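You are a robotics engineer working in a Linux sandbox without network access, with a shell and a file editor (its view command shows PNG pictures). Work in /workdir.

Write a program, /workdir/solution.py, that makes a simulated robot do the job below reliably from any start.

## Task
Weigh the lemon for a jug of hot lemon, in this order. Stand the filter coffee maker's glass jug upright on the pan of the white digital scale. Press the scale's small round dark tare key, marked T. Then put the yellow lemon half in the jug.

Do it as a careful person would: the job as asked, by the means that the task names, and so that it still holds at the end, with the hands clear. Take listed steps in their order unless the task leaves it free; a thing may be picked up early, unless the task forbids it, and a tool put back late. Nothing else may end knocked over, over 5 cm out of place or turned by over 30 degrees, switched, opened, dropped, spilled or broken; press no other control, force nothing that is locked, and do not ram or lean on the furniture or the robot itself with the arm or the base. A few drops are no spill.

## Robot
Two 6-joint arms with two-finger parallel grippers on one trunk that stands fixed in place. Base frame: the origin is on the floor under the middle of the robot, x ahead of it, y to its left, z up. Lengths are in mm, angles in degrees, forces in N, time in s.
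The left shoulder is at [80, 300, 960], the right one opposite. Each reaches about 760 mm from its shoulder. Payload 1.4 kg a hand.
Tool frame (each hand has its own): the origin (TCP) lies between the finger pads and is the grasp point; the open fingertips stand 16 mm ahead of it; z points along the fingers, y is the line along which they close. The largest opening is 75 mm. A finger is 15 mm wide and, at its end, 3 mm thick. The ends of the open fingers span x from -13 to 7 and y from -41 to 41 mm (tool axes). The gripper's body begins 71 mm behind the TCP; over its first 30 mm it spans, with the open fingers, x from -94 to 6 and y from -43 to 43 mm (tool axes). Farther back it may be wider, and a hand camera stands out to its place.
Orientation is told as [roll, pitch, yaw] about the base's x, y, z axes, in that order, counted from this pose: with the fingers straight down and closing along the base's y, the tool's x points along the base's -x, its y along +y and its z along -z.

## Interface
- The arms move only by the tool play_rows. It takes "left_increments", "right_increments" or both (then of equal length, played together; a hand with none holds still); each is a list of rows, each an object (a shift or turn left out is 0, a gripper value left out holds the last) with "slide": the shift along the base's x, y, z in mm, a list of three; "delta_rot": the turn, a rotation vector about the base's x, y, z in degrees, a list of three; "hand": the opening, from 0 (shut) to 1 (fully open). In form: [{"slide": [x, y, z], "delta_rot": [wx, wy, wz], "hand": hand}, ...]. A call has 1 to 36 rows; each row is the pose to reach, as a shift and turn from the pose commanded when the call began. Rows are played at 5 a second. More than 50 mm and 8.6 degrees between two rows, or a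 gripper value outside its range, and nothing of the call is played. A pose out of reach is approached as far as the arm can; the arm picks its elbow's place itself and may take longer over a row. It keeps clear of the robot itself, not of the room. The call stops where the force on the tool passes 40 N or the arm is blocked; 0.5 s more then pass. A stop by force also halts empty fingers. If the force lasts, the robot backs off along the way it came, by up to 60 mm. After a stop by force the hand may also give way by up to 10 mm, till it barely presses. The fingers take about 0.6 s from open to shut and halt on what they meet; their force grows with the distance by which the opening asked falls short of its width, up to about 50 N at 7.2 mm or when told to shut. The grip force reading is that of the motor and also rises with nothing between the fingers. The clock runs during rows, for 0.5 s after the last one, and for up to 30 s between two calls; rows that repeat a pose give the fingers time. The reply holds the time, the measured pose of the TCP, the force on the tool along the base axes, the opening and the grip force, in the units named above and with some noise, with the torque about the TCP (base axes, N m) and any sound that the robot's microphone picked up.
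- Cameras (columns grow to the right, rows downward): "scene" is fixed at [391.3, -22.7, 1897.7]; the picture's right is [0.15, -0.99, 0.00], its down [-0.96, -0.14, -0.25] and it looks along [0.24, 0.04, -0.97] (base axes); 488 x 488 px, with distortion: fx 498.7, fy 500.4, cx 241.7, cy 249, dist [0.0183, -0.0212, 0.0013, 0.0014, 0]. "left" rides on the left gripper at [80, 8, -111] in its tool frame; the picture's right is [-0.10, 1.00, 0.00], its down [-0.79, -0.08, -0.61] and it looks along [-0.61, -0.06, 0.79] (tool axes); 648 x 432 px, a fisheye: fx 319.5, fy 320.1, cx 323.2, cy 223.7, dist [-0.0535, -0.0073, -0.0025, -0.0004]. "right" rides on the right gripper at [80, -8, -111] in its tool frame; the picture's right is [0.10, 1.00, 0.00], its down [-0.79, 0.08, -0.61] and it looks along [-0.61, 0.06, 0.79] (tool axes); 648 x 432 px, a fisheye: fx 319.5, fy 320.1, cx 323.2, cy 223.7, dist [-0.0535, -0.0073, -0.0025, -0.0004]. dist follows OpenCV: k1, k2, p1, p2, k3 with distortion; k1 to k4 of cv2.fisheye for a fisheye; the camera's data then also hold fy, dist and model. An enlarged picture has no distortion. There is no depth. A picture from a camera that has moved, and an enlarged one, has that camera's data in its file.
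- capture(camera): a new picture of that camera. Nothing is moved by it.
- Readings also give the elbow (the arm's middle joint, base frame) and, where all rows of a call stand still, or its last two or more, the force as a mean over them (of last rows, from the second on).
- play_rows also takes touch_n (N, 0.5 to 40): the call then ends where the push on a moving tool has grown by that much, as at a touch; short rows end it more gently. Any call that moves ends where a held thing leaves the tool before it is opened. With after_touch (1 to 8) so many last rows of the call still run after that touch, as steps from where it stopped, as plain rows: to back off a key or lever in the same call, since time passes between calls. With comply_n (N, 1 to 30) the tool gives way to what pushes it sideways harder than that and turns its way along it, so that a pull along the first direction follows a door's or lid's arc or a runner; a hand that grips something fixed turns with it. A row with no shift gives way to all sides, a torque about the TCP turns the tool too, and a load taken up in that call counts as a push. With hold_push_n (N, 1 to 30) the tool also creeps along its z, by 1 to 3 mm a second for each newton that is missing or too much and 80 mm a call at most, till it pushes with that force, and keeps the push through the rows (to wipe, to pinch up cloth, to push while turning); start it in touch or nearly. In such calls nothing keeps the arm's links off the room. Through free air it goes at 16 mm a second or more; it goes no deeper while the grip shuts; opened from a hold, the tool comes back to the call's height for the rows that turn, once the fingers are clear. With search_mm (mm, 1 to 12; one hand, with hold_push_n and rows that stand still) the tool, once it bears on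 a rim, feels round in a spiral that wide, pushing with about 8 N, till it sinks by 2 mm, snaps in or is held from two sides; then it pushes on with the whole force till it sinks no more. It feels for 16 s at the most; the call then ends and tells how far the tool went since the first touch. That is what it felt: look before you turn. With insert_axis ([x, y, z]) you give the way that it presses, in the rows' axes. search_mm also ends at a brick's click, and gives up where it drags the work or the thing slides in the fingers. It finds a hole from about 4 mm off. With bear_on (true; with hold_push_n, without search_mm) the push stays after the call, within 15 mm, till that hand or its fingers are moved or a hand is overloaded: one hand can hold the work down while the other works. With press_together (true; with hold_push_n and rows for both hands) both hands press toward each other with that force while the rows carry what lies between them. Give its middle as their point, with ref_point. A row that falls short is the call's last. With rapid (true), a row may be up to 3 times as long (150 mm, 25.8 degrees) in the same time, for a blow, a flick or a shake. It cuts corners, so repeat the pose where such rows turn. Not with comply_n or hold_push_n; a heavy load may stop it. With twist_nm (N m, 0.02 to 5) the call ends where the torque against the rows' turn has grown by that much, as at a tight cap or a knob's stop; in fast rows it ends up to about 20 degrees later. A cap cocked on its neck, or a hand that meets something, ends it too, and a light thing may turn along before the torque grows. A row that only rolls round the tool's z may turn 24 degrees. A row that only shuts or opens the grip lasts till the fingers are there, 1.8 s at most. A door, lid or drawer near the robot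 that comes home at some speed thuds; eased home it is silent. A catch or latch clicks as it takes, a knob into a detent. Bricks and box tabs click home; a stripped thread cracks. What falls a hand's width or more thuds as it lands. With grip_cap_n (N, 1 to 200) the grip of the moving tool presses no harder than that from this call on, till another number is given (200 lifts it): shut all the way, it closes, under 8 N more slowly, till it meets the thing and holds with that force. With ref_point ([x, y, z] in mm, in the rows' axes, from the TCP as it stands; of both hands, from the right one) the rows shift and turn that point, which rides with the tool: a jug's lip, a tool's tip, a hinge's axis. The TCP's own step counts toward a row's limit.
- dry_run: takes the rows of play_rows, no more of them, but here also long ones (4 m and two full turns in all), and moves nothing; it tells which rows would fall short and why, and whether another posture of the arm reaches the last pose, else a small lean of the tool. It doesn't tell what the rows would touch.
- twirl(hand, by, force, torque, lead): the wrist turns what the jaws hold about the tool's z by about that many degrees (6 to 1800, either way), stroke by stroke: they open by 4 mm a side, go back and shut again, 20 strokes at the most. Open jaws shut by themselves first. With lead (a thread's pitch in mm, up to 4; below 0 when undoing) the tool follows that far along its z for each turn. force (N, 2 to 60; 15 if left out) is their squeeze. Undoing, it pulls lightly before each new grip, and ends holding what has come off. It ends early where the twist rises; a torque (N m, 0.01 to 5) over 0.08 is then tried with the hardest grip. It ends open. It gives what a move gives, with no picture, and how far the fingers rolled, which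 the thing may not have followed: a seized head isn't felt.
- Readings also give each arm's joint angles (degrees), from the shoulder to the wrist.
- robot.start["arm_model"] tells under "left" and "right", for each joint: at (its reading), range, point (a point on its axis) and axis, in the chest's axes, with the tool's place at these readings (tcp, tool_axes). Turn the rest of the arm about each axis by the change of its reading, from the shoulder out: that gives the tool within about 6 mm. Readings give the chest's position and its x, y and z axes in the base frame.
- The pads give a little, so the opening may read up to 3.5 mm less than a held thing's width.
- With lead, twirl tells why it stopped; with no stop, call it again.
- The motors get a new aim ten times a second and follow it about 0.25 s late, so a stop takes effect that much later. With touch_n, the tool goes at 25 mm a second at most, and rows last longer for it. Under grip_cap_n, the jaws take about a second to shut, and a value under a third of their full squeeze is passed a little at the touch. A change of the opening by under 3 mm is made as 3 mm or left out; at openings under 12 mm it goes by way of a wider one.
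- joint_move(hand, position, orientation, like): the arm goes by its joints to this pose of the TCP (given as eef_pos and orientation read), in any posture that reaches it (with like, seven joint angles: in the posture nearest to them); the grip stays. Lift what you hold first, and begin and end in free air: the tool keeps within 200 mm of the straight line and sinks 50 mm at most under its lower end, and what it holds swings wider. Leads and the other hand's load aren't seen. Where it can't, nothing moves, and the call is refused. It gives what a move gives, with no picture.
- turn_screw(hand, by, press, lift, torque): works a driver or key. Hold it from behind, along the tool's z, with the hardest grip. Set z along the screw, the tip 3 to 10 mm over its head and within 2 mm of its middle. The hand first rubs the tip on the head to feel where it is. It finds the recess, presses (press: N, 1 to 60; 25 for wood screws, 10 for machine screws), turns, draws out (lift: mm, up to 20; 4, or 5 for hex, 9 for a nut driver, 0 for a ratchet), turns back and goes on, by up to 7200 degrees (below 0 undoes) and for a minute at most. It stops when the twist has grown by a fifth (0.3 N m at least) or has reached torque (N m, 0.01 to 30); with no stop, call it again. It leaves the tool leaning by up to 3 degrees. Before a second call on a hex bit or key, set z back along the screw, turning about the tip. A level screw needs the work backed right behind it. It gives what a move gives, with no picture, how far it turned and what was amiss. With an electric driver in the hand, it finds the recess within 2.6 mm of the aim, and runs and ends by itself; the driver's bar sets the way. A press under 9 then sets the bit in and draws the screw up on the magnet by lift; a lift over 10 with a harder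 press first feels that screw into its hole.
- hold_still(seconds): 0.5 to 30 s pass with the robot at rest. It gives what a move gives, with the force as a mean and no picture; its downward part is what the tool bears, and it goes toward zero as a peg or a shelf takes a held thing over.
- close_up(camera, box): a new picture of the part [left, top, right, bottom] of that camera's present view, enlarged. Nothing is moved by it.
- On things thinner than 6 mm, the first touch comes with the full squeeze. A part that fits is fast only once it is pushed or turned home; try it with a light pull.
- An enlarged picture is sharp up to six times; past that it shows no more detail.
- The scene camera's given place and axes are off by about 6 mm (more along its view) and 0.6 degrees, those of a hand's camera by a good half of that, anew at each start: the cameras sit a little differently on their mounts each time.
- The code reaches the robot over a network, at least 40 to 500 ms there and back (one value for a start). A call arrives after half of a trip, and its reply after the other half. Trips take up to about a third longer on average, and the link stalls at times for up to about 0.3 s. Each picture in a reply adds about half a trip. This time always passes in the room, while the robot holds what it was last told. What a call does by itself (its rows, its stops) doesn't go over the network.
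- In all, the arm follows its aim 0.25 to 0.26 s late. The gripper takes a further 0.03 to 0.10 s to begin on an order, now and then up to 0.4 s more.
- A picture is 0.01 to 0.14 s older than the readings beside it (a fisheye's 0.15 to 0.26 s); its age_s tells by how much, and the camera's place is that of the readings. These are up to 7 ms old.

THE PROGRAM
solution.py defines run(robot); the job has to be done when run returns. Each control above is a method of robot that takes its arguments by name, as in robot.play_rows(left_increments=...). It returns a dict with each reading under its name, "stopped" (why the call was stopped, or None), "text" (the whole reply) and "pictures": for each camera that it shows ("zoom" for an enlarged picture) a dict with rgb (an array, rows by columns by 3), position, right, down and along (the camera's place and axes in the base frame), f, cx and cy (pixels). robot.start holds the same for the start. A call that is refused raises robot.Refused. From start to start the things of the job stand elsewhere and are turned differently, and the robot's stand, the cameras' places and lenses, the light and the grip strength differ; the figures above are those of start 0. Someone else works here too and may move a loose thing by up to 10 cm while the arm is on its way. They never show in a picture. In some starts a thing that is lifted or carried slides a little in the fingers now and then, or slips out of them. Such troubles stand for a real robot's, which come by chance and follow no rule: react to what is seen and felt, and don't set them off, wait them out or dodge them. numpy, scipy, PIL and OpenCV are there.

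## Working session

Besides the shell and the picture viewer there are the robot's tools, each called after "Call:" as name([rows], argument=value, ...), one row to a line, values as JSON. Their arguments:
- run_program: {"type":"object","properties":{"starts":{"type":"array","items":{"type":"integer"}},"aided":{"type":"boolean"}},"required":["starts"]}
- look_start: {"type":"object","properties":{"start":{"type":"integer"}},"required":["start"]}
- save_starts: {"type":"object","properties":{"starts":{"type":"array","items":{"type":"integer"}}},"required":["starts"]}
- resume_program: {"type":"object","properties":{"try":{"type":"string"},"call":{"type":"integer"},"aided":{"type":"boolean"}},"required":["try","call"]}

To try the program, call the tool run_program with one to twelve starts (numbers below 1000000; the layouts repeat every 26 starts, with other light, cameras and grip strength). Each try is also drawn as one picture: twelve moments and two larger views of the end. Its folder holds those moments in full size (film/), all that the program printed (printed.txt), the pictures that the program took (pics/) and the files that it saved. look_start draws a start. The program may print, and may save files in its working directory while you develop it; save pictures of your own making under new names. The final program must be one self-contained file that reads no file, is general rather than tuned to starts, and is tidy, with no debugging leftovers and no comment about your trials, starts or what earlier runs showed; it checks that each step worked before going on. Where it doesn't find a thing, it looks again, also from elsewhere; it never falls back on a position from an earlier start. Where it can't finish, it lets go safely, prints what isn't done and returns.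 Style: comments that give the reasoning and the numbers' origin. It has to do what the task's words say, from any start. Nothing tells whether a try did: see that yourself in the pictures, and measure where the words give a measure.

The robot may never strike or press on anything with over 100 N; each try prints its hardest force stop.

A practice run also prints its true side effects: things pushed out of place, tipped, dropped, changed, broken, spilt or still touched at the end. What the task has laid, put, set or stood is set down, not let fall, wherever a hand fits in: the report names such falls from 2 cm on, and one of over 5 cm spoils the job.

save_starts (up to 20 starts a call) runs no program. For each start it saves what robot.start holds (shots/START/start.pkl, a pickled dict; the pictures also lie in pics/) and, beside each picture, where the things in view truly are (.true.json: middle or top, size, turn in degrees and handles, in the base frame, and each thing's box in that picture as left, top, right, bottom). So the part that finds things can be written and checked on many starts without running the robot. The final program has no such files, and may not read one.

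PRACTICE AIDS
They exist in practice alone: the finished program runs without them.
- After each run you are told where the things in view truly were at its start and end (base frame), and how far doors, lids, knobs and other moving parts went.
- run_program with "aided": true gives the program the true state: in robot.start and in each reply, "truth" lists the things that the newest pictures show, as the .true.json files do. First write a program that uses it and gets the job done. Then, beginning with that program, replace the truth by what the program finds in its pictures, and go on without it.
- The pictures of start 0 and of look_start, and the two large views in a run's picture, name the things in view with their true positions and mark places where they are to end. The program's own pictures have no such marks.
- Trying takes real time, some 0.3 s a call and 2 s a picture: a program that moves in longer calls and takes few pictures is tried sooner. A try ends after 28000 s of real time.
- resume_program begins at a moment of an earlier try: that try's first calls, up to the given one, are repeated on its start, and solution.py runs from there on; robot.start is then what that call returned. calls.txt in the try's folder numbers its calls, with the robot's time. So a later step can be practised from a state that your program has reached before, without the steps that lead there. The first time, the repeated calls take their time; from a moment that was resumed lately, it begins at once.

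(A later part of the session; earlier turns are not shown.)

```bash
cd /workdir; cat src/e_job.py
```

```text
class Overhead:
    """The fixed camera, with the same ways of looking as an arm."""

    def __init__(self, robot):
        self.robot = robot

    def look(self):
        return View(self.robot.capture(camera="scene")["pictures"]["scene"])

    def close_up(self, box):
        return View(self.robot.close_up(camera="scene", box=box)["pictures"]["zoom"])


# ---------------------------------------------------------------- the job

ATTEMPTS = 10  # at each step

# Where a hand waits: short of the things, with all of the worktop in its camera's view.
REST = {"left": Pose([460, 250, 970], tool_axes(0, 65)),
        "right": Pose([400, -300, 970], tool_axes(0, 45))}

# The hand on the jug's handle, in the jug's frame. Nearly level fingers pass under the filter.
# They go in till just short of the glass, so that their broad part lies on the straight bar.
JUG_LEAN = 70
JUG_GRIP = Pose([-78, 0, 72], tool_axes(0, JUG_LEAN))
PINCH = np.array([-8.0, 0.0, -22.0])  # where the bar then lies, in the tool frame
DRAW_OUT = 160.0  # drawn back by its handle, the jug clears the machine's foot after 135
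JUG_WEIGHT = 2.94  # N; the scale shows 300 g
JUG_MASS_CENTRE = np.array([-8.0, 0.0, 60.0])
# The lemon's foot in the tool frame, when the back of an open finger lies on its top.
UNDER_FINGER = np.array([-2.0, 41 + LEMON_RADIUS, 9.0])


def fingertips_at(place, heading, lean):
    axes = tool_axes(heading, lean)
    return Pose(place - axes @ TIP, axes)


def before_grip(hand, height=38):
    """A pose on the hand's steep way down to a grip."""
    return hand.shifted(height * (UP - 0.4 * level(heading_of(hand.axes[:, 2]))))


def foot_of(lemon):
    """The point of the worktop under the lemon, whether it lies flat, leans or is on its dome."""
    return lemon.place - np.sin(np.radians(min(lemon.tilt, 90))) * LEMON_RADIUS * UP


def off_scale(place):
    """The horizontal way from the scale to a place given in its frame; none on the scale."""
    return np.r_[place[:2] - place[:2].clip(-SCALE_HALF, SCALE_HALF), 0]


def clear_of_scale(place, gap):
    """The nearest place on the worktop that is so far from the scale, in the scale's frame."""
    away = off_scale(place)
    clear = place + unit(away) * max(gap - np.linalg.norm(away), 0)
    return np.r_[clear[:2], -SCALE_HEIGHT]


class Job:
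    """The three steps, each of which can be begun again after a setback.

    Each camera and arm places things up to 30 mm off in its own way. So every fine move
    goes by a picture from the hand that makes it, and the scale and the jug are kept as
    the last camera saw them.
    """

    def __init__(self, robot):
        self.left, self.right = self.arms = Arm(robot, "left"), Arm(robot, "right")
        self.overhead = Overhead(robot)
        self.scale = self.jug = self.hot_plate = None
        self.stood = None  # the jug in the scale's frame, once it stands on the pan
        self.tare_force = 0  # N that pressed the key, once it has been pressed
        self.sink = -np.inf  # y of the sink's wall, once it has been seen
        self.failed = []  # the poses in which the right hand has had a setback
        self.way_back = {}  # for an arm that holds something: the poses to where it can let go

    # -- looking

    def find(self, thing, cameras, last_seen=None):
        """Search the whole worktop; if that fails, again with the hands turned aside."""
        for swing in 0, 30, -30:
            for camera in cameras:
                if camera in self.arms:
                    camera.move(REST[camera.side].turned(swing * UP))
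                pose = camera.look().scan(thing, last_seen)
                if pose is not None:
                    return pose
        raise Setback(f"the {thing.name} can't be found")

    @staticmethod
    def sight(view, thing, guess, spread, **freedom):
        pose = view.locate(thing, guess, spread, **freedom)
        require(pose is not None, f"the {thing.name} isn't seen where it should be")
        return pose

    def note_scale(self, scale):
        self.scale = scale
        if self.stood is not None:
            self.jug = scale.carrying(self.stood)

    def find_scale(self):
        """Search for the scale. If it hasn't been moved, an earlier and closer sight is kept."""
        found = self.find(SCALE, [self.overhead, self.right, self.left], self.scale)
        if self.stood is None or apart(found.place, self.scale.place) > 40:
            self.note_scale(Pose.upright(found.place, found.heading))

    def sight_scale(self, view, spread):
        view.cover(self.jug.to_base(JUG_HULL))
        guess = Pose.upright(self.scale.place, self.scale.heading)
        # An earlier sight from low down may have been 35 mm off.
        self.note_scale(view.locate(SCALE, guess, spread) or self.sight(view, SCALE, guess, 50))

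    def jug_on_scale(self):
        return self.scale.inverse().carrying(self.jug)

    def enlarge(self, cameras, middle, radius):
        """From each camera in turn: a close view of a part of the scale, and the scale in it."""
        for camera in cameras:
            view = camera.look()
            view.cover(self.jug.to_base(JUG_HULL))
            scale = view.locate(SCALE, self.scale, 50)
            if scale is not None:
                around = view.project(scale.to_base(middle + radius * ring(8))).clip(0, view.size)
                yield camera.close_up([*around.min(0), *around.max(0)]), scale

    def digits_shown(self, *cameras):
        for view, scale in self.enlarge(cameras, DISPLAY, 45):
            digits = view.digits(scale)
            if digits is not None:
                return digits
        raise Setback("the display can't be read")

    # -- common moves

    def get_ready(self):
        for arm in self.arms:
            arm.go_by_joints(REST[arm.side])
            arm.calibrate()
            arm.level_look(heading_too=True)

    @staticmethod
    def from_rest(arm):
        return apart(arm.pose.place, REST[arm.side].place)

    def room_for(self, *way):
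        """How far the open hand keeps from the scale and the jug on a way through these poses."""
        poses = [pose for start, goal in zip(way, way[1:]) for pose in start.way_to(goal, 12, 6)]
        parts = np.vstack([pose.to_base(HAND_HULL) for pose in [way[0], *poses]])
        on_scale, on_jug = self.scale.to_own(parts), self.jug.to_own(parts)
        outside = (np.c_[np.abs(on_scale[:, :2]) - SCALE_HALF, on_scale[:, 2]],
                   np.c_[np.hypot(*on_jug.T[:2]) - JUG_RADIUS, on_jug[:, 2] - JUG_HEIGHT])
        return min(cdist(on_jug, HANDLE_BALLS).min() - HANDLE_RADIUS,
                   *(np.linalg.norm(each.clip(0), axis=1).min() for each in outside))

    def failures(self, way):
        """How many setbacks the hand has had near one of these poses."""
        return sum(any(np.linalg.norm(pose.place - bad.place) < 50 and
                       np.linalg.norm(turn_vector(pose.axes @ bad.axes.T)) < 15 for pose in way)
                   for bad in self.failed)

    def clearest(self, options):
        """From pairs of a cost and a way, the way with the best room for its cost, or None.

        Room counts up to 15 mm, which is about how far off the arm may be between two looks.
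        A way costs more each time that it has failed, so that another one gets its turn.
        """
        rooms = [(self.room_for(*way), cost + 4 * self.failures(way), way) for cost, way in options]
        return best_of((min(room, 15) - cost, way) for room, cost, way in rooms if room > 3)

    def way_round(self, arm, goal):
        """The poses that take a hand past the jug to a goal, or None.

        If the straight way is tight, it goes and turns farther aside, farther back or higher up.
        """
        start = arm.pose
        aside = level(heading_of(start.place + goal.place - 2 * self.jug.place))
        options = [(0, [start, goal])]
        for shift in 40 * aside, -80 * level(0), -160 * level(0), 130 * UP:
            detour = start.shifted(shift), goal.shifted(shift)
            if all(map(arm.reaches, detour)):
                options.append((np.linalg.norm(shift) / 30, [start, *detour, goal]))
        way = self.clearest(options)
        return way and way[1:]

    def go_round(self, arm, goal, speed=120):
        way = self.way_round(arm, goal)
        require(way, "the jug is in the hand's way")
        arm.move(*way, speed=speed)

    def withdraw(self, arm):
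        """Back out along the fingers, and go to rest."""
        rest, back = REST[arm.side], min(80, self.from_rest(arm) / 2)
        if back > 5:
            arm.move(arm.pose.shifted(-back * arm.pose.axes[:, 2]))
            way = self.way_round(arm, rest) if self.stood else None
            arm.move(*(way or [rest]), opening=FULL_OPENING)
            arm.go_by_joints(rest)
            arm.level_look(heading_too=True)

    def let_go(self):
        """Put down what a hand still holds, and bring both to rest, the busy one first."""
        for arm in sorted(self.arms, key=lambda arm: -self.from_rest(arm)):
            if arm in self.way_back:
                way, self.way_back[arm] = self.way_back[arm], []  # a blocked way is tried once
                if arm.holds:
                    if way:
                        distances = [np.linalg.norm(pose.place - arm.pose.place) for pose in way]
                        arm.move(*way[np.argmin(distances):], speed=80)
                    arm.set_down()
                arm.release()
                del self.way_back[arm]
            self.withdraw(arm)

    # -- the jug

    def stand_jug(self):
        self.find_scale()
        self.jug = self.find(JUG, [self.left, self.overhead, self.right], self.jug)
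        if self.hot_plate is None:
            self.hot_plate = self.jug.place
        for _ in range(8):
            arm, spot = self.plan_carry()
            if arm is self.left:
                self.withdraw(self.right)
            else:  # its wrist swings far to the left behind the handle
                self.left.move(REST["left"].shifted([0, 120, 0]))
            self.take_jug(arm)
            self.carry_jug(arm, spot)
            arm.move(arm.pose.shifted(-50 * arm.pose.axes[:, 2]), speed=60)
            arm.move(self.on_handle(110, 60))
            view = arm.level_look()
            self.jug = self.sight(view, JUG, self.jug, 30, tilt=2.0)
            self.sight_scale(view, 30)
            seen = self.jug_on_scale()
            # The jug stands on a ring 104 across, and the pan is 140 wide.
            if apart(seen.place, PAN) < 15 and seen.tilt < 6:
                self.let_go()
                require(self.tare_force or self.digits_shown(self.overhead, self.right) == 3,
                        "the scale doesn't show the jug's weight")
                self.stood = seen
                return
        raise Setback("the jug doesn't stand on the pan")

    def check_jug(self):
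        """Look whether the jug is still on the pan. If not, it has to be stood there again."""
        for camera in self.right, self.overhead:
            view = camera.look()
            jug = view.locate(JUG, self.jug, 50)
            view.cover((jug or self.jug).to_base(JUG_HULL))
            scale = view.locate(SCALE, self.scale, 50)
            if jug and scale:
                # From above, distances are uncertain; but the jug's foot is level with the pan.
                sight, height = unit(jug.place - view.camera.place), scale.to_own(jug.place)[2]
                # It was stood within 15 mm, and from this far it is seen up to 7 mm off.
                if apart(jug.place - height * sight[2] * sight, scale.to_base(PAN)) < 22:
                    return
        self.stood = None
        raise Setback("the jug is no longer on the pan")

    def plan_carry(self):
        """The arm that takes the jug, and where it is to stand it in the scale's frame."""
        grip = self.on_handle()
        able = [arm for arm in self.arms if arm.reaches(grip) and arm.reaches(self.on_handle(110))]
        require(able, "the jug's handle is out of reach")
        pan, options = self.scale.to_base(PAN), []
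        for arm in able:
            # From 25 degrees to the left on, the handle leaves the key and the display free.
            spot = Pose.upright(PAN, min(wrap(arm.bearing(pan) - self.scale.heading), -25))
            over_pan = self.scale.carrying(spot).carrying(JUG_GRIP).shifted(25 * UP)
            if arm.reaches(over_pan, spare=25):
                options.append((min(arm.elbow_at(grip), arm.elbow_at(over_pan)), (arm, spot)))
        if options:
            return best_of(options)
        # The pan is too far for the arm at the handle. So it stands the jug beside the scale,
        # as far forward as it comes out of the machine, with the handle between the arms.
        x, y, _ = self.scale.to_own(self.hot_plate)
        beside = [x - DRAW_OUT, np.copysign(SCALE_HALF[1] + JUG_RADIUS + 35, y), -SCALE_HEIGHT]
        return max(able, key=lambda arm: arm.elbow_at(grip)), Pose.upright(beside, -10)

    def in_machine(self):
        return apart(self.jug.place, self.hot_plate) < 70

    def on_handle(self, back=0, up=0):
        """The hand on the jug's handle, or so far short of it and over it.

        If the jug leans back, the fingers are steeper, or the camera would meet the worktop.
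        """
        grip, ahead = self.jug.carrying(JUG_GRIP), level(self.jug.heading)
        too_flat = max(180 - grip.tilt - JUG_LEAN - 3, 0)
        grip = grip.turned(1.5 * too_flat * np.cross(UP, ahead), about=grip.to_base(PINCH))
        return grip.shifted(up * UP - back * ahead)

    def take_jug(self, arm):
        for back, up, spread in (110, 50, 50), (55, 8, 15), (15, 0, 10):
            arm.move(self.on_handle(back, up), speed=60 + back / 2)
            view = arm.level_look()
            self.jug = self.sight(view, JUG, self.jug, spread)
            if up > 40 and not self.in_machine():
                self.sight_scale(view, spread)
        arm.move(self.on_handle(), speed=40)
        self.way_back[arm] = []
        arm.grip(0, force=200)
        require(8 < arm.opening < 22, "the fingers missed the jug's handle")  # it is 15 thick

    def look_in_hand(self, arm, held):
        """Find the held jug, which may have swung nose down or slid along its handle."""
        view, hand = arm.level_look(), arm.pose
        guesses = [hand.carrying(held.shifted(slid * -held.axes[:, 2]).turned([0, swung, 0], PINCH))
                   for slid in range(0, 46, 15) for swung in range(-12, 37, 6)]
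        jug = view.best(JUG, view.search(JUG, guesses, 10)[:5], tilt=4.0, swivel=3.0)
        self.jug = jug or hand.carrying(held)
        require(jug is not None and arm.holds, "the jug has left the hand")
        return view

    def carry_jug(self, arm, spot):
        """Carry the jug to a spot in the scale's frame, or a nearer one if it slides in the hand.

        It goes a finger's width over the surface, so that it can't fall far, and in short
< truncated lines 323-366 >
...[2] > 12 or seen.tilt > 16:
                arm.move(*self.way_back[arm], speed=40)
                spot = Pose.upright(refuge, seen.heading)
                break
            if far < 5:
                break
            # A jug that sinks on the way must not shove the scale by more than 35 mm.
            stride = np.clip(gap - JUG_RADIUS + 35, 35, 100) if gap else 100
            part = min(stride / far, 1)
            goal = here + part * (spot.place - here)
            by_scale = min(gap, np.linalg.norm(off_scale(goal))) < JUG_RADIUS + 25
            if by_scale and gap and height < 7:  # it rises before it goes over the scale's edge
                part, goal = 0, here
            swing = part * wrap(spot.heading - seen.heading)
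            arm.move(hand_for(goal, 14 if by_scale else 14 - SCALE_HEIGHT, swing),
                     speed=np.clip(far, 30, 90))
        arm.set_down()
        arm.release()
        del self.way_back[arm]
        self.jug = self.scale.carrying(spot)

    # -- the tare key

    def press_tare(self):
        self.find_scale()
        self.check_jug()
        if self.tare_force and self.lemon_in_jug():
            return  # the jug was only put back; another press would take off the lemon's weight
        key = self.scale.to_base(KEY)
        able = [arm for arm in (self.right, self.left)
                if arm.reaches(fingertips_at(key, arm.bearing(key), 38), spare=15)]
        require(able, "the tare key is out of reach")
        arm = able[0]
        heading = arm.bearing(key)

        def over_key(height):
            # As the soft arm bears down, its fingertips draw back about 3 mm before they touch.
            place = self.scale.to_base(KEY + height * UP) + 3 * level(heading)
            return fingertips_at(place, heading, 38)

        def aim(height, spread):
            arm.move(over_key(height), speed=40 + height, opening=0)
            self.sight_scale(arm.look(), spread)

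        aim(70, 50)
        # A key may take from 2 to 40 N; no harder than it needs, nor less than it has needed.
        for force in np.maximum([7, 14, 25, 38], self.tare_force):
            aim(20, 15)
            aim(5, 10)
            arm.push_down(force, TIP)
            arm.move(over_key(40), speed=60)
            if self.digits_shown(arm, self.overhead) == 1:
                self.tare_force = force
                return self.withdraw(arm)
        raise Setback("the display doesn't go to zero")

    # -- the lemon

    def add_lemon(self):
        self.find_scale()
        self.check_jug()
        if not self.lemon_in_jug():
            arm, on_rim = self.right, self.lemon_on_rim()
            if on_rim is None:
                self.sink = arm.look().worktop_end(self.scale) - SINK_GAP
                lemon = self.find(LEMON, [self.right, self.overhead, self.left])
                self.drop_lemon(arm, self.take_lemon(arm, lemon))
            else:
                self.push_off_rim(arm, on_rim)
            self.withdraw(arm)
            self.check_jug()
            require(self.lemon_in_jug(), "the lemon isn't seen in the jug")
        require(self.digits_shown(self.overhead, self.right) == 2,
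                "the scale doesn't show the lemon's weight")

    def lemon_in_jug(self):
        """Whether there is yellow on the jug's floor, seen from above."""
        for view, scale in self.enlarge([self.overhead], self.stood.place, 100):
            floor = scale.carrying(self.stood).to_base(disc(50) + 15 * UP)
            # The lemon covers a quarter of the floor, but the collar may hide most of it.
            return np.mean(view.yellow_at(floor) > 1) > 0.02 and self.lemon_on_rim() is None
        return False

    def lemon_on_rim(self):
        """The lemon's pose in the jug's frame if it has fallen onto the rim; else None.

        From above, it then shows its whole outline, an eighth larger than on the jug's floor.
        """
        middle = self.stood.to_base(JUG_HEIGHT * UP)
        for view, scale in self.enlarge([self.overhead], middle, 110):
            mouth = Pose.upright(scale.to_base(middle), scale.heading + self.stood.heading)
            lemon = view.locate(SAME_LEMON._replace(enough=0.7), mouth, 70)
            if lemon and mouth.place[2] - lemon.place[2] < 45:  # on the floor, it is 100 or more
                # Its distance is uncertain, but it is level with the rim.
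                sight = lemon.place - view.camera.place
                place = lemon.place + (mouth.place - lemon.place)[2] / sight[2] * sight
                return Pose.upright(mouth.to_own(place) + JUG_HEIGHT * UP, 0)
        return None

    def lookout(self, arm, lemon):
        """A pose short of the lemon and over it, from which the hand's camera sees it well."""
        foot, options = foot_of(lemon), []
        for swing in range(-45, 46, 15):
            heading = arm.bearing(foot) + swing
            for farther in 0, 50, 100:
                short = max(apart(foot, arm.pivots[0]) - 600, 60) + farther
                hand = fingertips_at(foot + 85 * UP - short * level(heading), heading, 44)
                if arm.reaches(hand):
                    options.append((abs(swing) / 15 + farther / 20, [hand]))
        way = self.clearest(options)
        require(way, "the hand can't get near the lemon")
        return way[0]

    def lemon_grip(self, arm, lemon):
        """The hand around the lemon's widest part with its fingertips on the worktop, or None.

        Fingers that pinch the dome anywhere else may squeeze it out. At a lean of 55 degrees
        the camera, which hangs under the hand, comes down to the worktop.
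        """
        foot, ahead = foot_of(lemon), 1 if lemon.tilt < 90 else 6
        wall = self.sink if self.sink < foot[1] - SINK_GAP / 2 else -np.inf  # else it is mistaken
        options = []
        for swing in range(-60, 61, 10):
            heading = arm.bearing(foot) + swing
            # A nearly straight arm moves unsteadily, so it keeps some reach to spare.
            for lean, spare in (35, 35), (40, 30), (44, 25), (48, 20), (51, 15):
                hand = fingertips_at(foot + ahead * level(heading), heading, lean)
                if arm.reaches(hand, spare):
                    # The way is checked down to 8 mm over it, as the lemon may lie on the scale.
                    way = [before_grip(hand), hand.shifted(8 * UP)]
                    # The camera hangs lower than the sink's wall, and would come to rest on it.
                    _, y, z = hand.to_base(HAND_HULL).T
                    to_wall = min(y[z < foot[2] + SINK_HEIGHT + 10].min() - wall, 10)
                    if to_wall > 0 and self.failures(way) < 2:
                        options.append((abs(swing) / 15 - spare / 10 - to_wall / 2, way))
                    break
        way = self.clearest(options)
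        return way and way[-1].shifted(-8 * UP)

    def plan_drag(self, arm, foot):
        """The hand's way over the lemon's foot, onto its top, and on to where it can be gripped.

        Rolled on its side, the hand has its camera beside it: it can lie flatter, and so
        reaches 100 mm farther. But it is then 200 mm wide, and may have to turn off the jug.
        """
        def beside_scale(place):  # 60 mm leave room for a finger
            x, y, z = self.scale.to_own(place)
            return self.scale.to_base([x, np.copysign(max(abs(y), SCALE_HALF[1] + 60), y), z])

        bearing, excess = arm.bearing(foot), max(apart(foot, arm.pivots[0]) - 620, 0)
        stops = [foot, beside_scale(foot), beside_scale(foot - excess * level(bearing))]
        options = []
        for roll, swing in product((90, -90), range(-60, 61, 10)):
            for lean in range(60, 86, 5):
                axes = tool_axes(bearing + swing, lean) @ turn(roll * UP)
                under = axes @ (UNDER_FINGER * [1, -np.sign(axes[2, 1]), 1])
                way = [Pose(place - under, axes) for place in stops]
                if arm.reaches(way[0], spare=15):
                    short = way[0].shifted(50 * UP - 50 * level(bearing + swing))
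                    # On the right is the sink's wall. So the wrist keeps to the left if it can,
                    # and the camera, which passes over that wall, points to the right.
                    cost = abs(swing + 20) / 15 + (4 if axes[1, 0] > 0 else 0)
                    options.append((cost, [short, *way]))
                    break
        way = self.clearest(options)
        require(way, "the lemon lies out of reach")
        return way

    def draw_lemon_in(self, arm, lemon):
        """Drag the lemon under the back of a finger; gives where it should then lie."""
        planned = foot_of(lemon)
        short, on_top, *stops = self.plan_drag(arm, planned)
        self.go_round(arm, short, speed=80)
        lemon = self.sight(arm.look(), SAME_LEMON, lemon, 30)
        arm.move(on_top.shifted(foot_of(lemon) - planned + 15 * UP), speed=80)
        lemon = arm.look().locate(SAME_LEMON, lemon, 15) or lemon  # the finger may hide it
        error = foot_of(lemon) - planned
        arm.move(on_top.shifted(error + 3 * UP), speed=30)
        arm.load = 3 * UP, TIP  # N; soft food dents from 7 on
        try:
            arm.move(arm.pose, *(stop.shifted(error * UP) for stop in stops), speed=40)
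        finally:
            arm.load = None
        arm.move(stops[-1].shifted(60 * UP), speed=60)
        return lemon.shifted(stops[-1].place - on_top.place - error * [1, 1, 0])

    def take_lemon(self, arm, lemon):
        """Grip and lift the lemon; gives its pose in the tool frame."""
        # From afar, its height is the least certain part of its place.
        lemon = lemon.shifted((COUNTER - foot_of(lemon)[2]) * UP)
        for _ in range(4):
            self.go_round(arm, self.lookout(arm, lemon))
            lemon = self.sight(arm.look(), LEMON, lemon, 50)
            hand = self.lemon_grip(arm, lemon)
            if hand is not None:
                break
            lemon = self.draw_lemon_in(arm, lemon)
        require(hand is not None, "the lemon can't be reached")
        self.go_round(arm, before_grip(hand), speed=60)
        for height, speed, shaded in (4, 60, False), (0, 20, True):
            # In the hand's shade it may not be seen; closing the fingers then tells.
            seen = arm.look().locate(SAME_LEMON, lemon, 15) or shaded and lemon
            # The open fingers have 11 mm to spare on each side.
            require(seen and apart(seen.place, lemon.place) < 11, "the lemon has been moved")
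            hand, lemon = hand.shifted(seen.place - lemon.place), seen
            arm.move(hand.shifted(height * UP), speed=speed)
        # Touch the worktop and ease off it: its friction would stall so light a grip.
        arm.push_down(1.5, TIP)
        arm.relax()
        self.way_back[arm] = [hand.shifted(20 * UP)]
        arm.grip(0, force=12)
        gripped = arm.opening
        require(20 < gripped < 56, "the fingers missed the lemon")  # it is 52 across and 26 high
        held = arm.pose.inverse().carrying(lemon)
        arm.load = -LEMON_WEIGHT * UP, held.place
        arm.move(before_grip(hand, 25), speed=40)
        require(arm.holds and arm.opening > gripped - 6, "the lemon slips in the fingers")
        return held

    def in_mouth(self, arm, height, off_middle=0):
        """The hand with its fingertips so far over the rim, its camera clear of the handle."""
        mouth = self.jug.to_base(JUG_HEIGHT * UP + off_middle)
        aside = wrap(arm.bearing(mouth) - self.jug.heading)
        heading = self.jug.heading + np.copysign(max(abs(aside), 45), aside)
        for lean in range(45, 71, 5):
            if arm.reaches(fingertips_at(mouth + 45 * UP, heading, lean), spare=20):
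                return fingertips_at(mouth + height * UP, heading, lean)
        raise Setback("the jug's mouth is out of reach")

    def sight_mouth(self, arm, lemon, spread):
        view = arm.look()
        view.cover(lemon.to_base(LEMON_HULL))
        self.jug = self.sight(view, JUG, self.jug, spread)
        require(apart(self.jug_on_scale().place, PAN) < 35, "the jug has been moved")

    def drop_lemon(self, arm, held):
        """Let the lemon go just inside the jug's mouth; the hand doesn't fit in farther."""
        above = self.in_mouth(arm, 35)
        # It goes low as far as there is open worktop, up to 180 mm from the jug, and rises there.
        side = level(heading_of(arm.pose.place - above.place))
        beside = above.shifted(np.clip(apart(arm.pose.place, above.place), 125, 180) * side)
        low = Pose(np.r_[beside.place[:2], arm.pose.place[2] + 25], arm.pose.axes)
        self.way_back[arm][:0] = above, beside, low
        arm.move(low, beside, above)
        for height, spread in (18, 25), (8, 10):
            self.sight_mouth(arm, arm.pose.carrying(held), spread)
            arm.move(self.in_mouth(arm, height), speed=50)
        arm.move(self.in_mouth(arm, -15), speed=30)
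        del self.way_back[arm]
        arm.grip(60)
        arm.load = None
        arm.move(self.in_mouth(arm, 30), speed=50)

    def push_off_rim(self, arm, lemon):
        """Push the lemon into the mouth with shut fingers. Its pose is in the jug's frame."""
        above = self.in_mouth(arm, 50)
        arm.grip(0)
        # From short of the mouth, the hand's camera has the whole jug in view.
        self.go_round(arm, above.shifted(-50 * level(heading_of(above.axes[:, 2]))), speed=80)
        self.sight_mouth(arm, self.jug.carrying(lemon), 25)
        outside = (np.hypot(*lemon.place[:2]) + LEMON_RADIUS + 20) * level(heading_of(lemon.place))
        way = [self.in_mouth(arm, 50, outside), self.in_mouth(arm, 10, outside),
               self.in_mouth(arm, 10), self.in_mouth(arm, 30)]
        require(self.room_for(*way) > 3, "the jug is in the hand's way")
        arm.move(*way, speed=35)


def run(robot):
    job = Job(robot)
    steps = [(job.get_ready, "getting ready"),
             (job.stand_jug, "standing the jug on the scale"),
             (job.press_tare, "pressing the tare key"),
             (job.add_lemon, "putting the lemon in the jug")]

    def succeeds(action, name):
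        try:
            action()
            return True
        except (Setback, robot.Refused) as trouble:
            print(f"Setback in {name}: {trouble}")
            return False

    done, attempts = 0, [0] * len(steps)
    while done < len(steps):
        if attempts[done] == ATTEMPTS:
            print("Not done:", ", ".join(name for _, name in steps[done:]))
            return
        attempts[done] += 1
        if succeeds(*steps[done]):
            done += 1
        else:
            job.failed.append(job.right.pose)
            any(succeeds(job.let_go, "letting go") for _ in range(3))
            if job.stood is None:  # the later steps need the jug on the pan
                done = min(done, 1)
    print("Done: the jug stands on the tared scale, with the lemon in it.")
```

```bash
cd /workdir; cat runs/058_start10422/printed.txt; ls runs/058_start10422; ls runs/058_start10422/pics | tail -90 | tr '\n' ' '; cat dev/m.py; cat dev/build.sh
```

```text
Setback in putting the lemon in the jug: the lemon has been moved
Setback in putting the lemon in the jug: the lemon has been moved
Setback in putting the lemon in the jug: the lemon has been moved
Setback in putting the lemon in the jug: the lemon has been moved
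Setback in putting the lemon in the jug: the lemon has been moved
Done: the jug stands on the tared scale, with the lemon in it.
calls.txt
film
film.png
pics
printed.txt
solution.py
195_right.json 195_right.png 200_right.json 200_right.png 201_scene.json 201_scene.png 202_right.json 202_right.png 203_scene.json 203_scene.png 204_zoom.json 204_zoom.png 205_scene.json 205_scene.png 206_zoom.json 206_zoom.png 207_right.json 207_right.png 209_right.json 209_right.png 211_right.json 211_right.png 213_right.json 213_right.png 218_right.json 218_right.png 219_scene.json 219_scene.png 220_right.json 220_right.png 221_scene.json 221_scene.png 222_zoom.json 222_zoom.png 223_scene.json 223_scene.png 224_zoom.json 224_zoom.png 225_right.json 225_right.png 227_right.json 227_right.png 229_right.json 229_right.png 231_right.json 231_right.png 236_right.json 236_right.png 237_scene.json 237_scene.png 238_right.json 238_right.png 239_scene.json 239_scene.png 240_zoom.json 240_zoom.png 241_scene.json 241_scene.png 242_zoom.json 242_zoom.png 243_right.json 243_right.png 245_right.json 245_right.png 247_right.json 247_right.png 249_right.json 249_right.png 251_right.json 251_right.png 259_right.json 259_right.png 261_right.json 261_right.png 270_right.json 270_right.png 271_right.json 271_right.png 272_scene.json 272_scene.png 273_zoom.json 273_zoom.png 274_scene.json 274_scene.png 275_zoom.json 275_zoom.png 276_scene.json 276_scene.png 277_zoom.json 277_zoom.png import sys
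from PIL import Image
# usage: m.py cols w run:pic ...
cols,w=int(sys.argv[1]),int(sys.argv[2]); fs=sys.argv[3:]; h=w*2//3
W=Image.new('RGB',(w*cols,h*((len(fs)+cols-1)//cols)))
for i,f in enumerate(fs):
    r,p=f.split(':'); im=Image.open(f'/workdir/runs/{r}/pics/{p}.png').convert('RGB'); im.thumbnail((w,h)); W.paste(im,(w*(i%cols),h*(i//cols)))
W.save('/workdir/dev/a.png')
cd /workdir; cat src/*.py > solution.py; [ "$1" = final ] || cat dev/hook.py >> solution.py; python -m pyflakes solution.py 2>/dev/null | head; python -c "import solution"
```

```bash
cd /workdir; cat src/c_view.py
```

```text
# ---------------------------------------------------------------- pictures

class View:
    """A picture, and the camera that maps the base frame onto it."""

    def __init__(self, picture):
        self.rgb = np.asarray(picture["rgb"], np.float32)
        axes = np.transpose([picture["right"], picture["down"], picture["along"]])
        self.camera = Pose(picture["position"], Rotation.from_matrix(axes).as_matrix())
        self.focal = np.array([picture["f"], picture.get("fy", picture["f"])], float)
        self.centre = np.array([picture["cx"], picture["cy"]], float)
        self.fisheye = picture.get("model") == "fisheye"
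        self.lens = np.array(picture.get("dist", np.zeros(5)), float)
        self.size = np.array(self.rgb.shape[1::-1])
        self.maps = {}
        self.free = np.ones(self.rgb.shape[:2], np.uint8)  # 0 where the own hand is
        self.free[[0, -1]] = self.free[:, [0, -1]] = 0
        if self.fisheye:  # black outside the lens's circle
            rows, columns = np.indices(self.free.shape)
            self.free[np.hypot(columns - self.centre[0], rows - self.centre[1]) > 312] = 0

    def project(self, points):
        x, y, z = np.moveaxis(self.camera.to_own(points), -1, 0)
        if self.fisheye:
            radius = np.hypot(x, y) + 1e-9
            angle = np.minimum(np.arctan2(radius, z), 1.5)
            gain = angle * np.polyval(np.r_[self.lens[3::-1], 1], angle ** 2) / radius
        else:  # the tangential terms come to under half a pixel
            z = np.maximum(z, 1)
            square = np.minimum((x * x + y * y) / z ** 2, 1)
            gain = np.polyval(np.r_[self.lens[1::-1], 1], square) / z
        return np.stack([x * gain, y * gain], -1) * self.focal + self.centre

    def ray(self, pixels):
        """Directions of pixels in the base frame; the lens's formula is undone by iteration."""
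        flat = (np.asarray(pixels, float) - self.centre) / self.focal
        seen = np.linalg.norm(flat, axis=-1, keepdims=True) + 1e-9
        terms, true = np.r_[self.lens[3::-1] if self.fisheye else self.lens[1::-1], 1], seen
        for _ in range(8):
            true = seen / np.polyval(terms, true ** 2)
        angle = true if self.fisheye else np.arctan(true)
        own = np.concatenate([flat / seen * np.sin(angle), np.cos(angle)], -1)
        return own @ self.camera.axes.T

    def sample(self, image, pixels):
        pixels = np.asarray(pixels, np.float32)
        return cv2.remap(image, pixels[..., 0], pixels[..., 1], cv2.INTER_LINEAR)

    def yellow_at(self, points):
        """Yellowness at one brightness: peel gives over 1.2, pulp over 0.8, cream up to 0.5."""
        colours = self.sample(self.rgb, self.project(points))
        return yellowness(colours * 100 / (colours[..., 1:2] + 10))

    def indices(self, pixels):
        """Rows and columns; what lies outside falls on the border, which isn't free."""
        columns, rows = np.moveaxis(np.rint(pixels).astype(int).clip(0, self.size - 1), -1, 0)
        return rows, columns

    def cover(self, points):
        """Mark the part of the picture as hidden that a convex body takes up."""
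        rim = np.vstack([along([a, b], 10) for a in points for b in points])
        hull = cv2.convexHull(self.project(rim).astype(np.int32))
        cv2.fillConvexPoly(self.free, hull, 0)
        cv2.polylines(self.free, [hull], True, 0, 7)

    def slopes(self, channel, blur=0.8):
        smooth = cv2.GaussianBlur(channel(self.rgb), (0, 0), blur)
        return np.dstack(np.gradient(smooth)[::-1])

    def edges(self, outline, pose):
        """An outline's points, their pixels, the normals there and which have a bright side."""
        rows = outline(pose.to_own(self.camera.place))
        points = pose.to_base(rows[:, :3])
        pixels = self.project(points)
        tangent = unit(self.project(points + rows[:, 3:6] @ pose.axes.T) - pixels)
        return points, pixels, tangent[:, ::-1] * [1, -1], rows[:, 6] > 0

    def room_axes(self):
        """The room's three directions as this view has them, by tiles, frames and worktop.

        A straight edge spans a plane with the eye, and that plane holds the edge's direction.
        """
        slopes = self.slopes(brightness, 1.0)
        products = cv2.GaussianBlur(slopes[..., [0, 0, 1]] * slopes[..., [0, 1, 1]], (0, 0), 3)
        xx, xy, yy = np.moveaxis(products, 2, 0)
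        straight = np.hypot(xx - yy, 2 * xy)
        free = cv2.erode(self.free, np.ones((9, 9))) > 0
        rows, columns = np.nonzero(free & (straight > 0.9 * (xx + yy)) & (straight > 0.02 ** 2))
        normal = np.arctan2(2 * xy, xx - yy)[rows, columns] / 2
        pixels, tangent = np.c_[columns, rows], np.c_[-np.sin(normal), np.cos(normal)]
        planes = unit(np.cross(self.ray(pixels), self.ray(pixels + tangent)))
        axes = np.eye(3)
        for width in np.radians([6, 6, 4, 4, 3, 3, 2, 2, 2, 2, 2, 2]):
            miss = (planes @ axes).ravel()
            jacobian = np.cross(axes.T, planes[:, None]).reshape(-1, 3)
            weighted = jacobian.T / (1 + (miss / width) ** 2) ** 2
            step = np.linalg.solve(weighted @ jacobian + 5 * np.eye(3), -weighted @ miss)
            axes = turn(np.degrees(step)) @ axes
        return axes

    def edge_maps(self, channel):
        """For 16 directions, without and with a bright side: has a pixel such an edge near it?

        Clutter has edges everywhere, so only what exceeds the mean around it counts.
        """
        if channel not in self.maps:
            slopes = self.slopes(channel, 1.5)
            steep = np.linalg.norm(slopes, axis=2)
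            cosines = np.tensordot(np.float32(ring(16)[:, :2]), slopes, (1, 2)) / (steep + 1e-6)
            maps = cosines.clip(0) ** 6 * (steep / 0.1).clip(0, 1)
            maps = np.concatenate([np.maximum(maps, np.roll(maps, 8, 0)), maps])
            maps = [cv2.dilate(each, np.ones((5, 5))) for each in maps]
            maps = [each - cv2.blur(each, (41, 41)) for each in maps]
            self.maps[channel] = np.array(maps) * self.free
        return self.maps[channel]

    def search(self, thing, guesses, spread, step=3):
        """The guessed poses, each shifted by up to `spread` mm onto edges; the best first.

        The shifts move or scale the outline by `step` pixels at a time.
        """
        found = []
        for guess in guesses:
            distance = np.linalg.norm(guess.place - self.camera.place)
            sight = unit(guess.place - self.camera.place)
            side = unit(np.cross(sight, self.camera.axes[:, 1]))
            ways = np.array([side, np.cross(sight, side), sight])
            strides = step * distance / self.focal[0] * np.array([1, 1, distance / thing.size])
            counts = np.abs(ways).sum(1) * spread // strides
            lattice = np.stack(np.meshgrid(*(np.arange(-n, n + 1) for n in counts)), -1)
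            shifts = lattice.reshape(-1, 3) * strides @ ways
            shifts = shifts[np.abs(shifts).max(1) <= spread]
            points, _, normals, sided = self.edges(thing.outline, guess)
            layers = np.rint(np.arctan2(*normals.T[::-1]) * 8 / np.pi).astype(int) % 16 + 16 * sided
            rows, columns = self.indices(self.project(points + shifts[:, None]))
            scores = self.edge_maps(thing.channel)[layers, rows, columns].mean(1)
            found.append((scores.max(), guess.shifted(shifts[scores.argmax()])))
        return [pose for _, pose in sorted(found, key=lambda each: -each[0])]

    def fit(self, thing, guess, tilt=None, swivel=30.0):
        """Draw an outline onto the edges near it. Gives the share that agrees, and the pose.

        `tilt` and `swivel` are the degrees by which the guess may be off level and heading.
        """
        slopes, pose, tilt = self.slopes(thing.channel), guess, tilt or thing.tilt
        stiffness = np.array([0.01, 0.01, 0.01, 1 / tilt, 1 / tilt, 1 / swivel])
        for reach in 7, 7, 5, 5, 3, 3, 2, 2:  # pixels
            # Across the outline at each of its points: the nearest clear edge.
            points, pixels, normals, sided = self.edges(thing.outline, pose)
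            steps = np.arange(-reach, reach + 0.1, 0.25)
            crossing = self.sample(slopes, pixels[:, None] + steps[:, None] * normals[:, None])
            rise = np.sum(crossing * normals[:, None], 2)
            rise *= (rise ** 2 / (np.sum(crossing ** 2, 2) + 1e-9)) ** 2  # not edges at an angle
            rise = np.where(sided[:, None], rise, np.abs(rise))
            peaks = (rise >= np.roll(rise, 1, 1)) & (rise >= np.roll(rise, -1, 1))
            peaks[:, [0, -1]] = False
            rise = (rise * peaks / 0.08).clip(0, 1)  # 8 % a pixel is well over the grain
            best = np.argmax(rise * np.exp(-(steps / reach) ** 2), 1)
            seen = self.free[self.indices(pixels)]
            offset, trust = steps[best], rise[np.arange(len(best)), best] * seen
            # Least squares for a shift and a turn, in which points count less the more they miss.
            turns = [np.radians(np.cross(axis, points - pose.place)) for axis in np.eye(3)]
            jacobian = np.transpose([np.sum((self.project(points + move) - pixels) * normals, 1)
                                     for move in [*np.eye(3), *turns]])
            so_far = np.r_[pose.place - guess.place, turn_vector(pose.axes @ guess.axes.T)]
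            change = np.zeros(6)
            for _ in range(6):
                weight = trust / (1 + ((offset - jacobian @ change) / (reach / 3)) ** 2)
                change = np.linalg.solve((jacobian.T * weight) @ jacobian + np.diag(stiffness ** 2),
                                         jacobian.T @ (weight * offset) - stiffness ** 2 * so_far)
            pose = Pose(pose.place + change[:3], turn(change[3:]) @ pose.axes)
        if thing.core is not None and np.median(self.yellow_at(pose.to_base(thing.core))) < 0.6:
            return 0.0, pose
        return np.sum(weight) / max(np.sum(seen), 0.5 * len(seen)), pose

    def best(self, thing, poses, **freedom):
        """The best fit from these poses, or None if too little of the outline agrees.

        A half ball shows the same outline in two attitudes; the steep one is the less likely.
        """
        fits = [self.fit(thing, pose, **freedom) for pose in poses]
        return best_of((share - 0.1 * np.sin(np.radians(pose.tilt)) ** 4, pose)
                       for share, pose in fits if share >= thing.enough)

    def locate(self, thing, guess, spread, **freedom):
        """The pose of a thing that is within `spread` mm of the guess, or None."""
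        poses = self.search(thing, map(guess.turned, thing.doubts), spread)
        pose = self.best(thing, poses, **freedom)
        # Along the line of sight the search is coarse; a fit that strays farther is on clutter.
        return pose if pose and np.abs(pose.place - guess.place).max() < spread + 40 else None

    def scan(self, thing, last_seen=None):
        """The pose of a thing anywhere on the worktop within the arms' reach, or None.

        If it was last seen leaning, it is looked for in that attitude, too.
        """
        cells = np.array([[x, y, COUNTER + thing.height]
                          for x in range(450, 951, 100) for y in range(-550, 451, 100)])
        shown = self.free[self.indices(self.project(cells + 30 * UP))] > 0
        cells = cells[shown & (np.linalg.norm(cells - self.camera.place, axis=1) > 150)]
        guesses = [Pose(cell, turn(attitude)) for cell in cells for attitude in thing.attitudes]
        poses = self.search(thing, map(last_seen.turned, thing.doubts), 50) if last_seen else []
        for rough in self.search(thing._replace(outline=thing.rough), guesses, 55, step=4)[:8]:
            poses += self.search(thing, map(rough.turned, thing.turns), 15)[:2]
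        # Among so many places, chance agrees with more of an outline than it does in one.
        stricter = thing._replace(enough=thing.enough + 0.06)
        return self.best(stricter, poses, tilt=3.0 if last_seen else None)

    def worktop_end(self, scale):
        """The y at which the dark worktop gives way to the white sink, right of the scale."""
        x, y = np.meshgrid(np.arange(-40, 121, 8), -np.arange(SCALE_HALF[0], 600, 3))
        lines = scale.place + np.dstack([x, y, 0 * x - SCALE_HEIGHT])
        # A line counts as bright only if most of it is, so that the lemon doesn't end the search.
        bright = np.percentile(self.sample(brightness(self.rgb), self.project(lines)), 20, axis=1)
        # It rises by 0.2 at the most on the worktop, and by over 1 at the sink.
        beyond = bright - np.minimum.accumulate(bright) > 0.4
        return lines[beyond, 0, 1].max(initial=-np.inf)

    def digits(self, scale):
        """How many digits the display shows, or None if it can't be read.

        A digit takes 11 mm of the line, and the " g" after them 19 mm.
        """
        across, up = np.meshgrid(np.arange(-28, 28, 0.25), np.arange(-9, 9, 0.25))
        pixels = self.project(scale.to_base(DISPLAY + np.dstack([up, across, 0 * up])))
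        patch = self.sample(self.rgb.mean(2), pixels)
        ground = cv2.morphologyEx(patch, cv2.MORPH_CLOSE, np.ones((17, 17)))
        inked = across[0, np.mean(patch < 0.7 * ground, 0) > 0.1]
        count = (np.ptp(inked) - 19) / 11 if inked.size else 0
        return round(count) if count > 0.5 and abs(count - round(count)) < 0.35 else None
```

```bash
cd /workdir; cat src/d_arm.py
```

```text
# ---------------------------------------------------------------- the arms

class Arm:
    """One arm, driven so that it comes to rest where it is asked to.

    The joints are springs with dry friction, so each one trails its command by
    a fixed angle and gives under a load. Both are added to the command.
    """

    JOINTS = [0, 1, 3, 4, 5, 6]  # the third of the seven readings is a dummy
    # Measured as command minus reading after free moves, shoulder to wrist.
    TRAIL = np.array([0.2, 0.6, 0.45, 0.43, 0.28, 0.25])  # degrees, at a reach of 470 mm
    TRAIL_GROWTH = np.array([0, 1.8, 1.8, 0, 0, 0]) / 1000  # per mm of reach beyond that
    STIFFNESS = np.array([80.0, 80.0, 80.0, 10.0, 10.0, 10.0])  # N m / rad
    STANDSTILL = 0.08  # degrees; a joint that moves less keeps its trail
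    ELBOW_STRAIGHT = 18.0  # the arm is stretched at 14; nearer, it loses a direction

    def __init__(self, robot, side):
        self.robot, self.side, self.reading = robot, side, robot.start
        model = robot.start["arm_model"][side]
        chest = Pose(robot.start["chest position"], np.transpose(robot.start["chest axes"]))
        pick = lambda key: np.array(model[key], float)[self.JOINTS]
        self.zero, self.limits = pick("at"), pick("range")
        self.limits[2, 0] = self.ELBOW_STRAIGHT - 3
        self.pivots, self.spindles = chest.to_base(pick("point")), unit(pick("axis") @ chest.axes.T)
        tool = Rotation.from_matrix(np.transpose(model["tool_axes"])).as_matrix()
        self.zero_pose = chest.carrying(Pose(model["tcp"], tool))
        self.command = self.read_pose  # the pose last commanded, from which rows count
        self.trail = np.zeros(6)  # friction share of that command
        self.skew = np.eye(3)  # true tool axes in the read ones, from pictures
        self.mount = np.zeros(3)  # true less given camera place, in the tool frame
        self.load = None  # (force on the tool, where it acts in the tool frame)

    # -- kinematics

    def forward(self, joints):
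        """Tool pose, and its Jacobian in mm and degrees per degree."""
        axes, shift, pivots, spindles = np.eye(3), np.zeros(3), [], []
        for pivot, spindle, angle in zip(self.pivots, self.spindles, joints - self.zero):
            pivots.append(axes @ pivot + shift)
            spindles.append(axes @ spindle)
            axes = axes @ turn(spindle * angle)
            shift = pivots[-1] - axes @ pivot
        pose = Pose(shift, axes).carrying(self.zero_pose)
        sweep = np.radians(np.cross(spindles, pose.place - pivots))
        return pose, np.hstack([sweep, spindles]).T

    def solve(self, pose, joints):
        """Joint angles nearest to a read-frame pose, and by how many mm they miss it."""
        weight = np.array([1, 1, 1, 3, 3, 3.0])  # a degree counts as 3 mm
        for _ in range(40):
            now, jacobian = self.forward(joints)
            miss = weight * np.r_[pose.place - now.place, turn_vector(pose.axes @ now.axes.T)]
            if np.linalg.norm(miss) < 0.02:
                break
            step = lsq_linear(weight[:, None] * jacobian, miss, self.limits.T - joints, "bvls").x
            joints = joints + step / max(1, np.abs(step).max() / 15)
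        return joints, np.linalg.norm(miss)

    def as_read(self, pose):
        return Pose(pose.place, pose.axes @ self.skew.T)

    def reaches(self, pose, spare=0.0):
        """Whether the pose can be taken, and also one that lies `spare` mm farther out."""
        outward = spare * level(self.bearing(pose.place))
        joints, miss = self.solve(self.as_read(pose.shifted(outward)), self.zero)
        room = np.minimum(joints - self.limits[:, 0], self.limits[:, 1] - joints)
        return miss < 0.5 and room.min() > 3

    def elbow_at(self, pose):
        """The elbow's bend in that pose. The straighter the arm, the less steadily it moves."""
        return self.solve(self.as_read(pose), self.zero)[0][2]

    def bearing(self, place):
        """Heading from the shoulder to a place: the one that reaches farthest."""
        return heading_of(place - self.pivots[0])

    # -- readings

    def read(self, name):
        return np.array(self.reading[f"{self.side}_{name}"], float)

    @property
    def read_pose(self):
        axes = Rotation.from_euler("xyz", self.read("orientation"), degrees=True).as_matrix()
        return Pose(self.read("eef_pos"), axes @ FINGERS_DOWN)

    @property
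    def pose(self):
        read = self.read_pose
        return Pose(read.place, read.axes @ self.skew)

    @property
    def joints(self):
        return self.solve(self.read_pose, self.read("joint angles")[self.JOINTS])[0]

    @property
    def opening(self):
        return float(self.read("grip_width"))

    @property
    def holds(self):
        """Whether the fingers press on something; the thinnest, the jug's handle, reads 12."""
        return self.opening > 8 and self.read("grip_force") > 4

    # -- the hand's camera

    def view(self, picture):
        """A picture of this hand's camera, with the errors known so far taken out."""
        view, pose = View(picture), self.pose
        on_hand = self.read_pose.inverse().carrying(view.camera).shifted(self.mount)
        view.camera = pose.carrying(on_hand)
        return view

    def capture(self):
        return self.view(self.robot.capture(camera=self.side)["pictures"][self.side])

    def look(self):
        """A new view, in which the hand's own fingers and body are masked."""
        view = self.capture()
        finger = np.r_[FINGER, [[14, 66, -64], [-50, 37.5, -75]]]
        finger[:, 1] -= (FULL_OPENING - self.opening) / 2
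        body = np.array([[x, y, z] for x, z in ((12, -66), (-20, -110)) for y in (-55, 55)])
        for part in finger, finger * [1, -1, 1], body:
            view.cover(self.pose.to_base(part))
        return view

    def level_look(self, heading_too=False):
        """A new view, whose room lines also tell how the hand truly hangs.

        The readings miss that by up to 8 degrees, differently in each posture. The heading is
        only taken from afar: the coffee maker stands askew, and its lines would spoil it.
        """
        view = self.look()
        error = turn_vector(view.room_axes()) * [1, 1, heading_too]
        self.skew = self.read_pose.axes.T @ turn(-error) @ self.pose.axes
        view.camera = view.camera.turned(-error, about=self.pose.place)
        return view

    def close_up(self, box):
        return self.view(self.robot.close_up(camera=self.side, box=box)["pictures"]["zoom"])

    def calibrate(self):
        """Learn from the open fingers how the camera sits on the hand."""
        fingers = self.capture().locate(FINGERS, self.pose, 10, swivel=0.01)
        if fingers is not None:
            self.mount = self.mount - self.pose.to_own(fingers.place)

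    # -- motion

    def go_by_joints(self, pose):
        """The one call with an absolute aim, so the command is known exactly afterwards."""
        pose = self.as_read(pose)
        angles = Rotation.from_matrix(pose.axes @ FINGERS_DOWN).as_euler("xyz", degrees=True)
        self.reading = self.robot.joint_move(
            hand=self.side, position=pose.place.tolist(), orientation=angles.tolist(),
            like=self.read("joint angles").tolist())
        self.command, self.trail = pose, np.zeros(6)

    def play(self, commands, opening=None, **options):
        """Command these read-frame poses, a row or more each. Tells whether all were played."""
        commands = [pose for start, goal in zip([self.command] + commands, commands)
                    for pose in start.way_to(goal, 45, 8)]
        for first in range(0, len(commands), 36):
            rows = []
            for pose in commands[first:first + 36]:
                rows.append({"slide": (pose.place - self.command.place).tolist(),
                             "delta_rot": turn_vector(pose.axes @ self.command.axes.T).tolist()})
                if opening is not None:
                    rows[-1]["hand"] = opening / FULL_OPENING
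            self.reading = self.robot.play_rows(**{f"{self.side}_increments": rows}, **options)
            self.command = pose
            if self.reading["stopped"] or "out of reach" in self.reading["text"]:
                self.command, self.trail = self.read_pose, np.zeros(6)  # as the robot then has it
                return False
        return True

    def friction(self, joints):
        reach = apart(self.forward(joints)[0].place, self.pivots[0])
        return self.TRAIL + self.TRAIL_GROWTH * max(reach - 470, 0)

    def commanded(self, joints, push=None):
        """The command under which the arm rests at these joint angles."""
        pose, jacobian = self.forward(joints)
        wrench = np.zeros(6)
        for force, where in filter(None, [self.load, push]):
            wrench += np.r_[force, np.cross(pose.axes @ where, force) / 1000]
        torque = np.degrees(jacobian[:3]).T @ wrench[:3] / 1000 + jacobian[3:].T @ wrench[3:]
        give = np.degrees(torque / self.STIFFNESS)
        return self.forward(np.clip(joints + self.trail - give, *self.limits.T))[0]

    def move(self, *poses, speed=120.0, opening=None):
        """Go through the poses on straight lines, at so many mm a second (five rows)."""
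        corners, path = [self.read_pose, *map(self.as_read, poses)], [self.joints]
        for start, goal in zip(corners, corners[1:]):
            for pose in start.way_to(goal, speed / 5, 5):
                joints, miss = self.solve(pose, path[-1])
                path.append(joints)
        require(miss < 10, "a pose is out of reach")
        # Ease to the end: a joint that arrives fast runs on, and friction then holds it there.
        while np.abs(path[-1] - path[-2]).max() > 0.6:
            path.insert(-1, (path[-1] + path[-2]) / 2)
        anchor, commands = path[0].copy(), []  # anchor: where each joint last moved
        for joints in path[1:]:
            moved = np.abs(joints - anchor) > self.STANDSTILL
            self.trail[moved] = (np.sign(joints - anchor) * self.friction(joints))[moved]
            anchor[moved] = joints[moved]
            commands.append(self.commanded(joints))
        arrived = self.play(commands + commands[-1:], opening)
        require(arrived, self.reading["stopped"] or "the arm fell short")

    def push_down(self, force, where):
        """Bear straight down with a point of the tool, rising by 2 N a row."""
        joints = self.joints
        sinking = -self.forward(joints)[1][2]  # mm for each degree of a joint
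        moving = np.abs(sinking) > 1
        self.trail[moving] = (np.sign(sinking) * self.friction(joints))[moving]
        steps = np.arange(2.0, force + 1.9, 2.0).clip(max=force)
        commands = [self.commanded(joints, (f * UP, where)) for f in steps]
        self.play(commands + commands[-1:])

    def grip(self, opening, force=None):
        options = {} if force is None else {"grip_cap_n": force}
        self.play([self.command] * 3, opening, **options)

    def lower(self):
        """Go down till what is held bears, which shows in the hand staying over its aim."""
        aim = self.pose
        while self.pose.place[2] - aim.place[2] < 7:  # about 1 N
            aim = aim.shifted(-7 * UP)
            self.move(aim, speed=25)

    def set_down(self):
        """Lower what is held till it touches; a light grip then lets it swing onto its foot."""
        self.lower()
        self.grip(0, force=8)
        self.load = None
        self.lower()

    def relax(self):
        """Take the spring out of the arm: it stays where it is, and stops pressing."""
        self.load, self.trail = None, np.zeros(6)
        self.play([self.read_pose])

    def release(self):
        self.relax()  # or the arm would jump as the fingers open
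        self.grip(FULL_OPENING)
```

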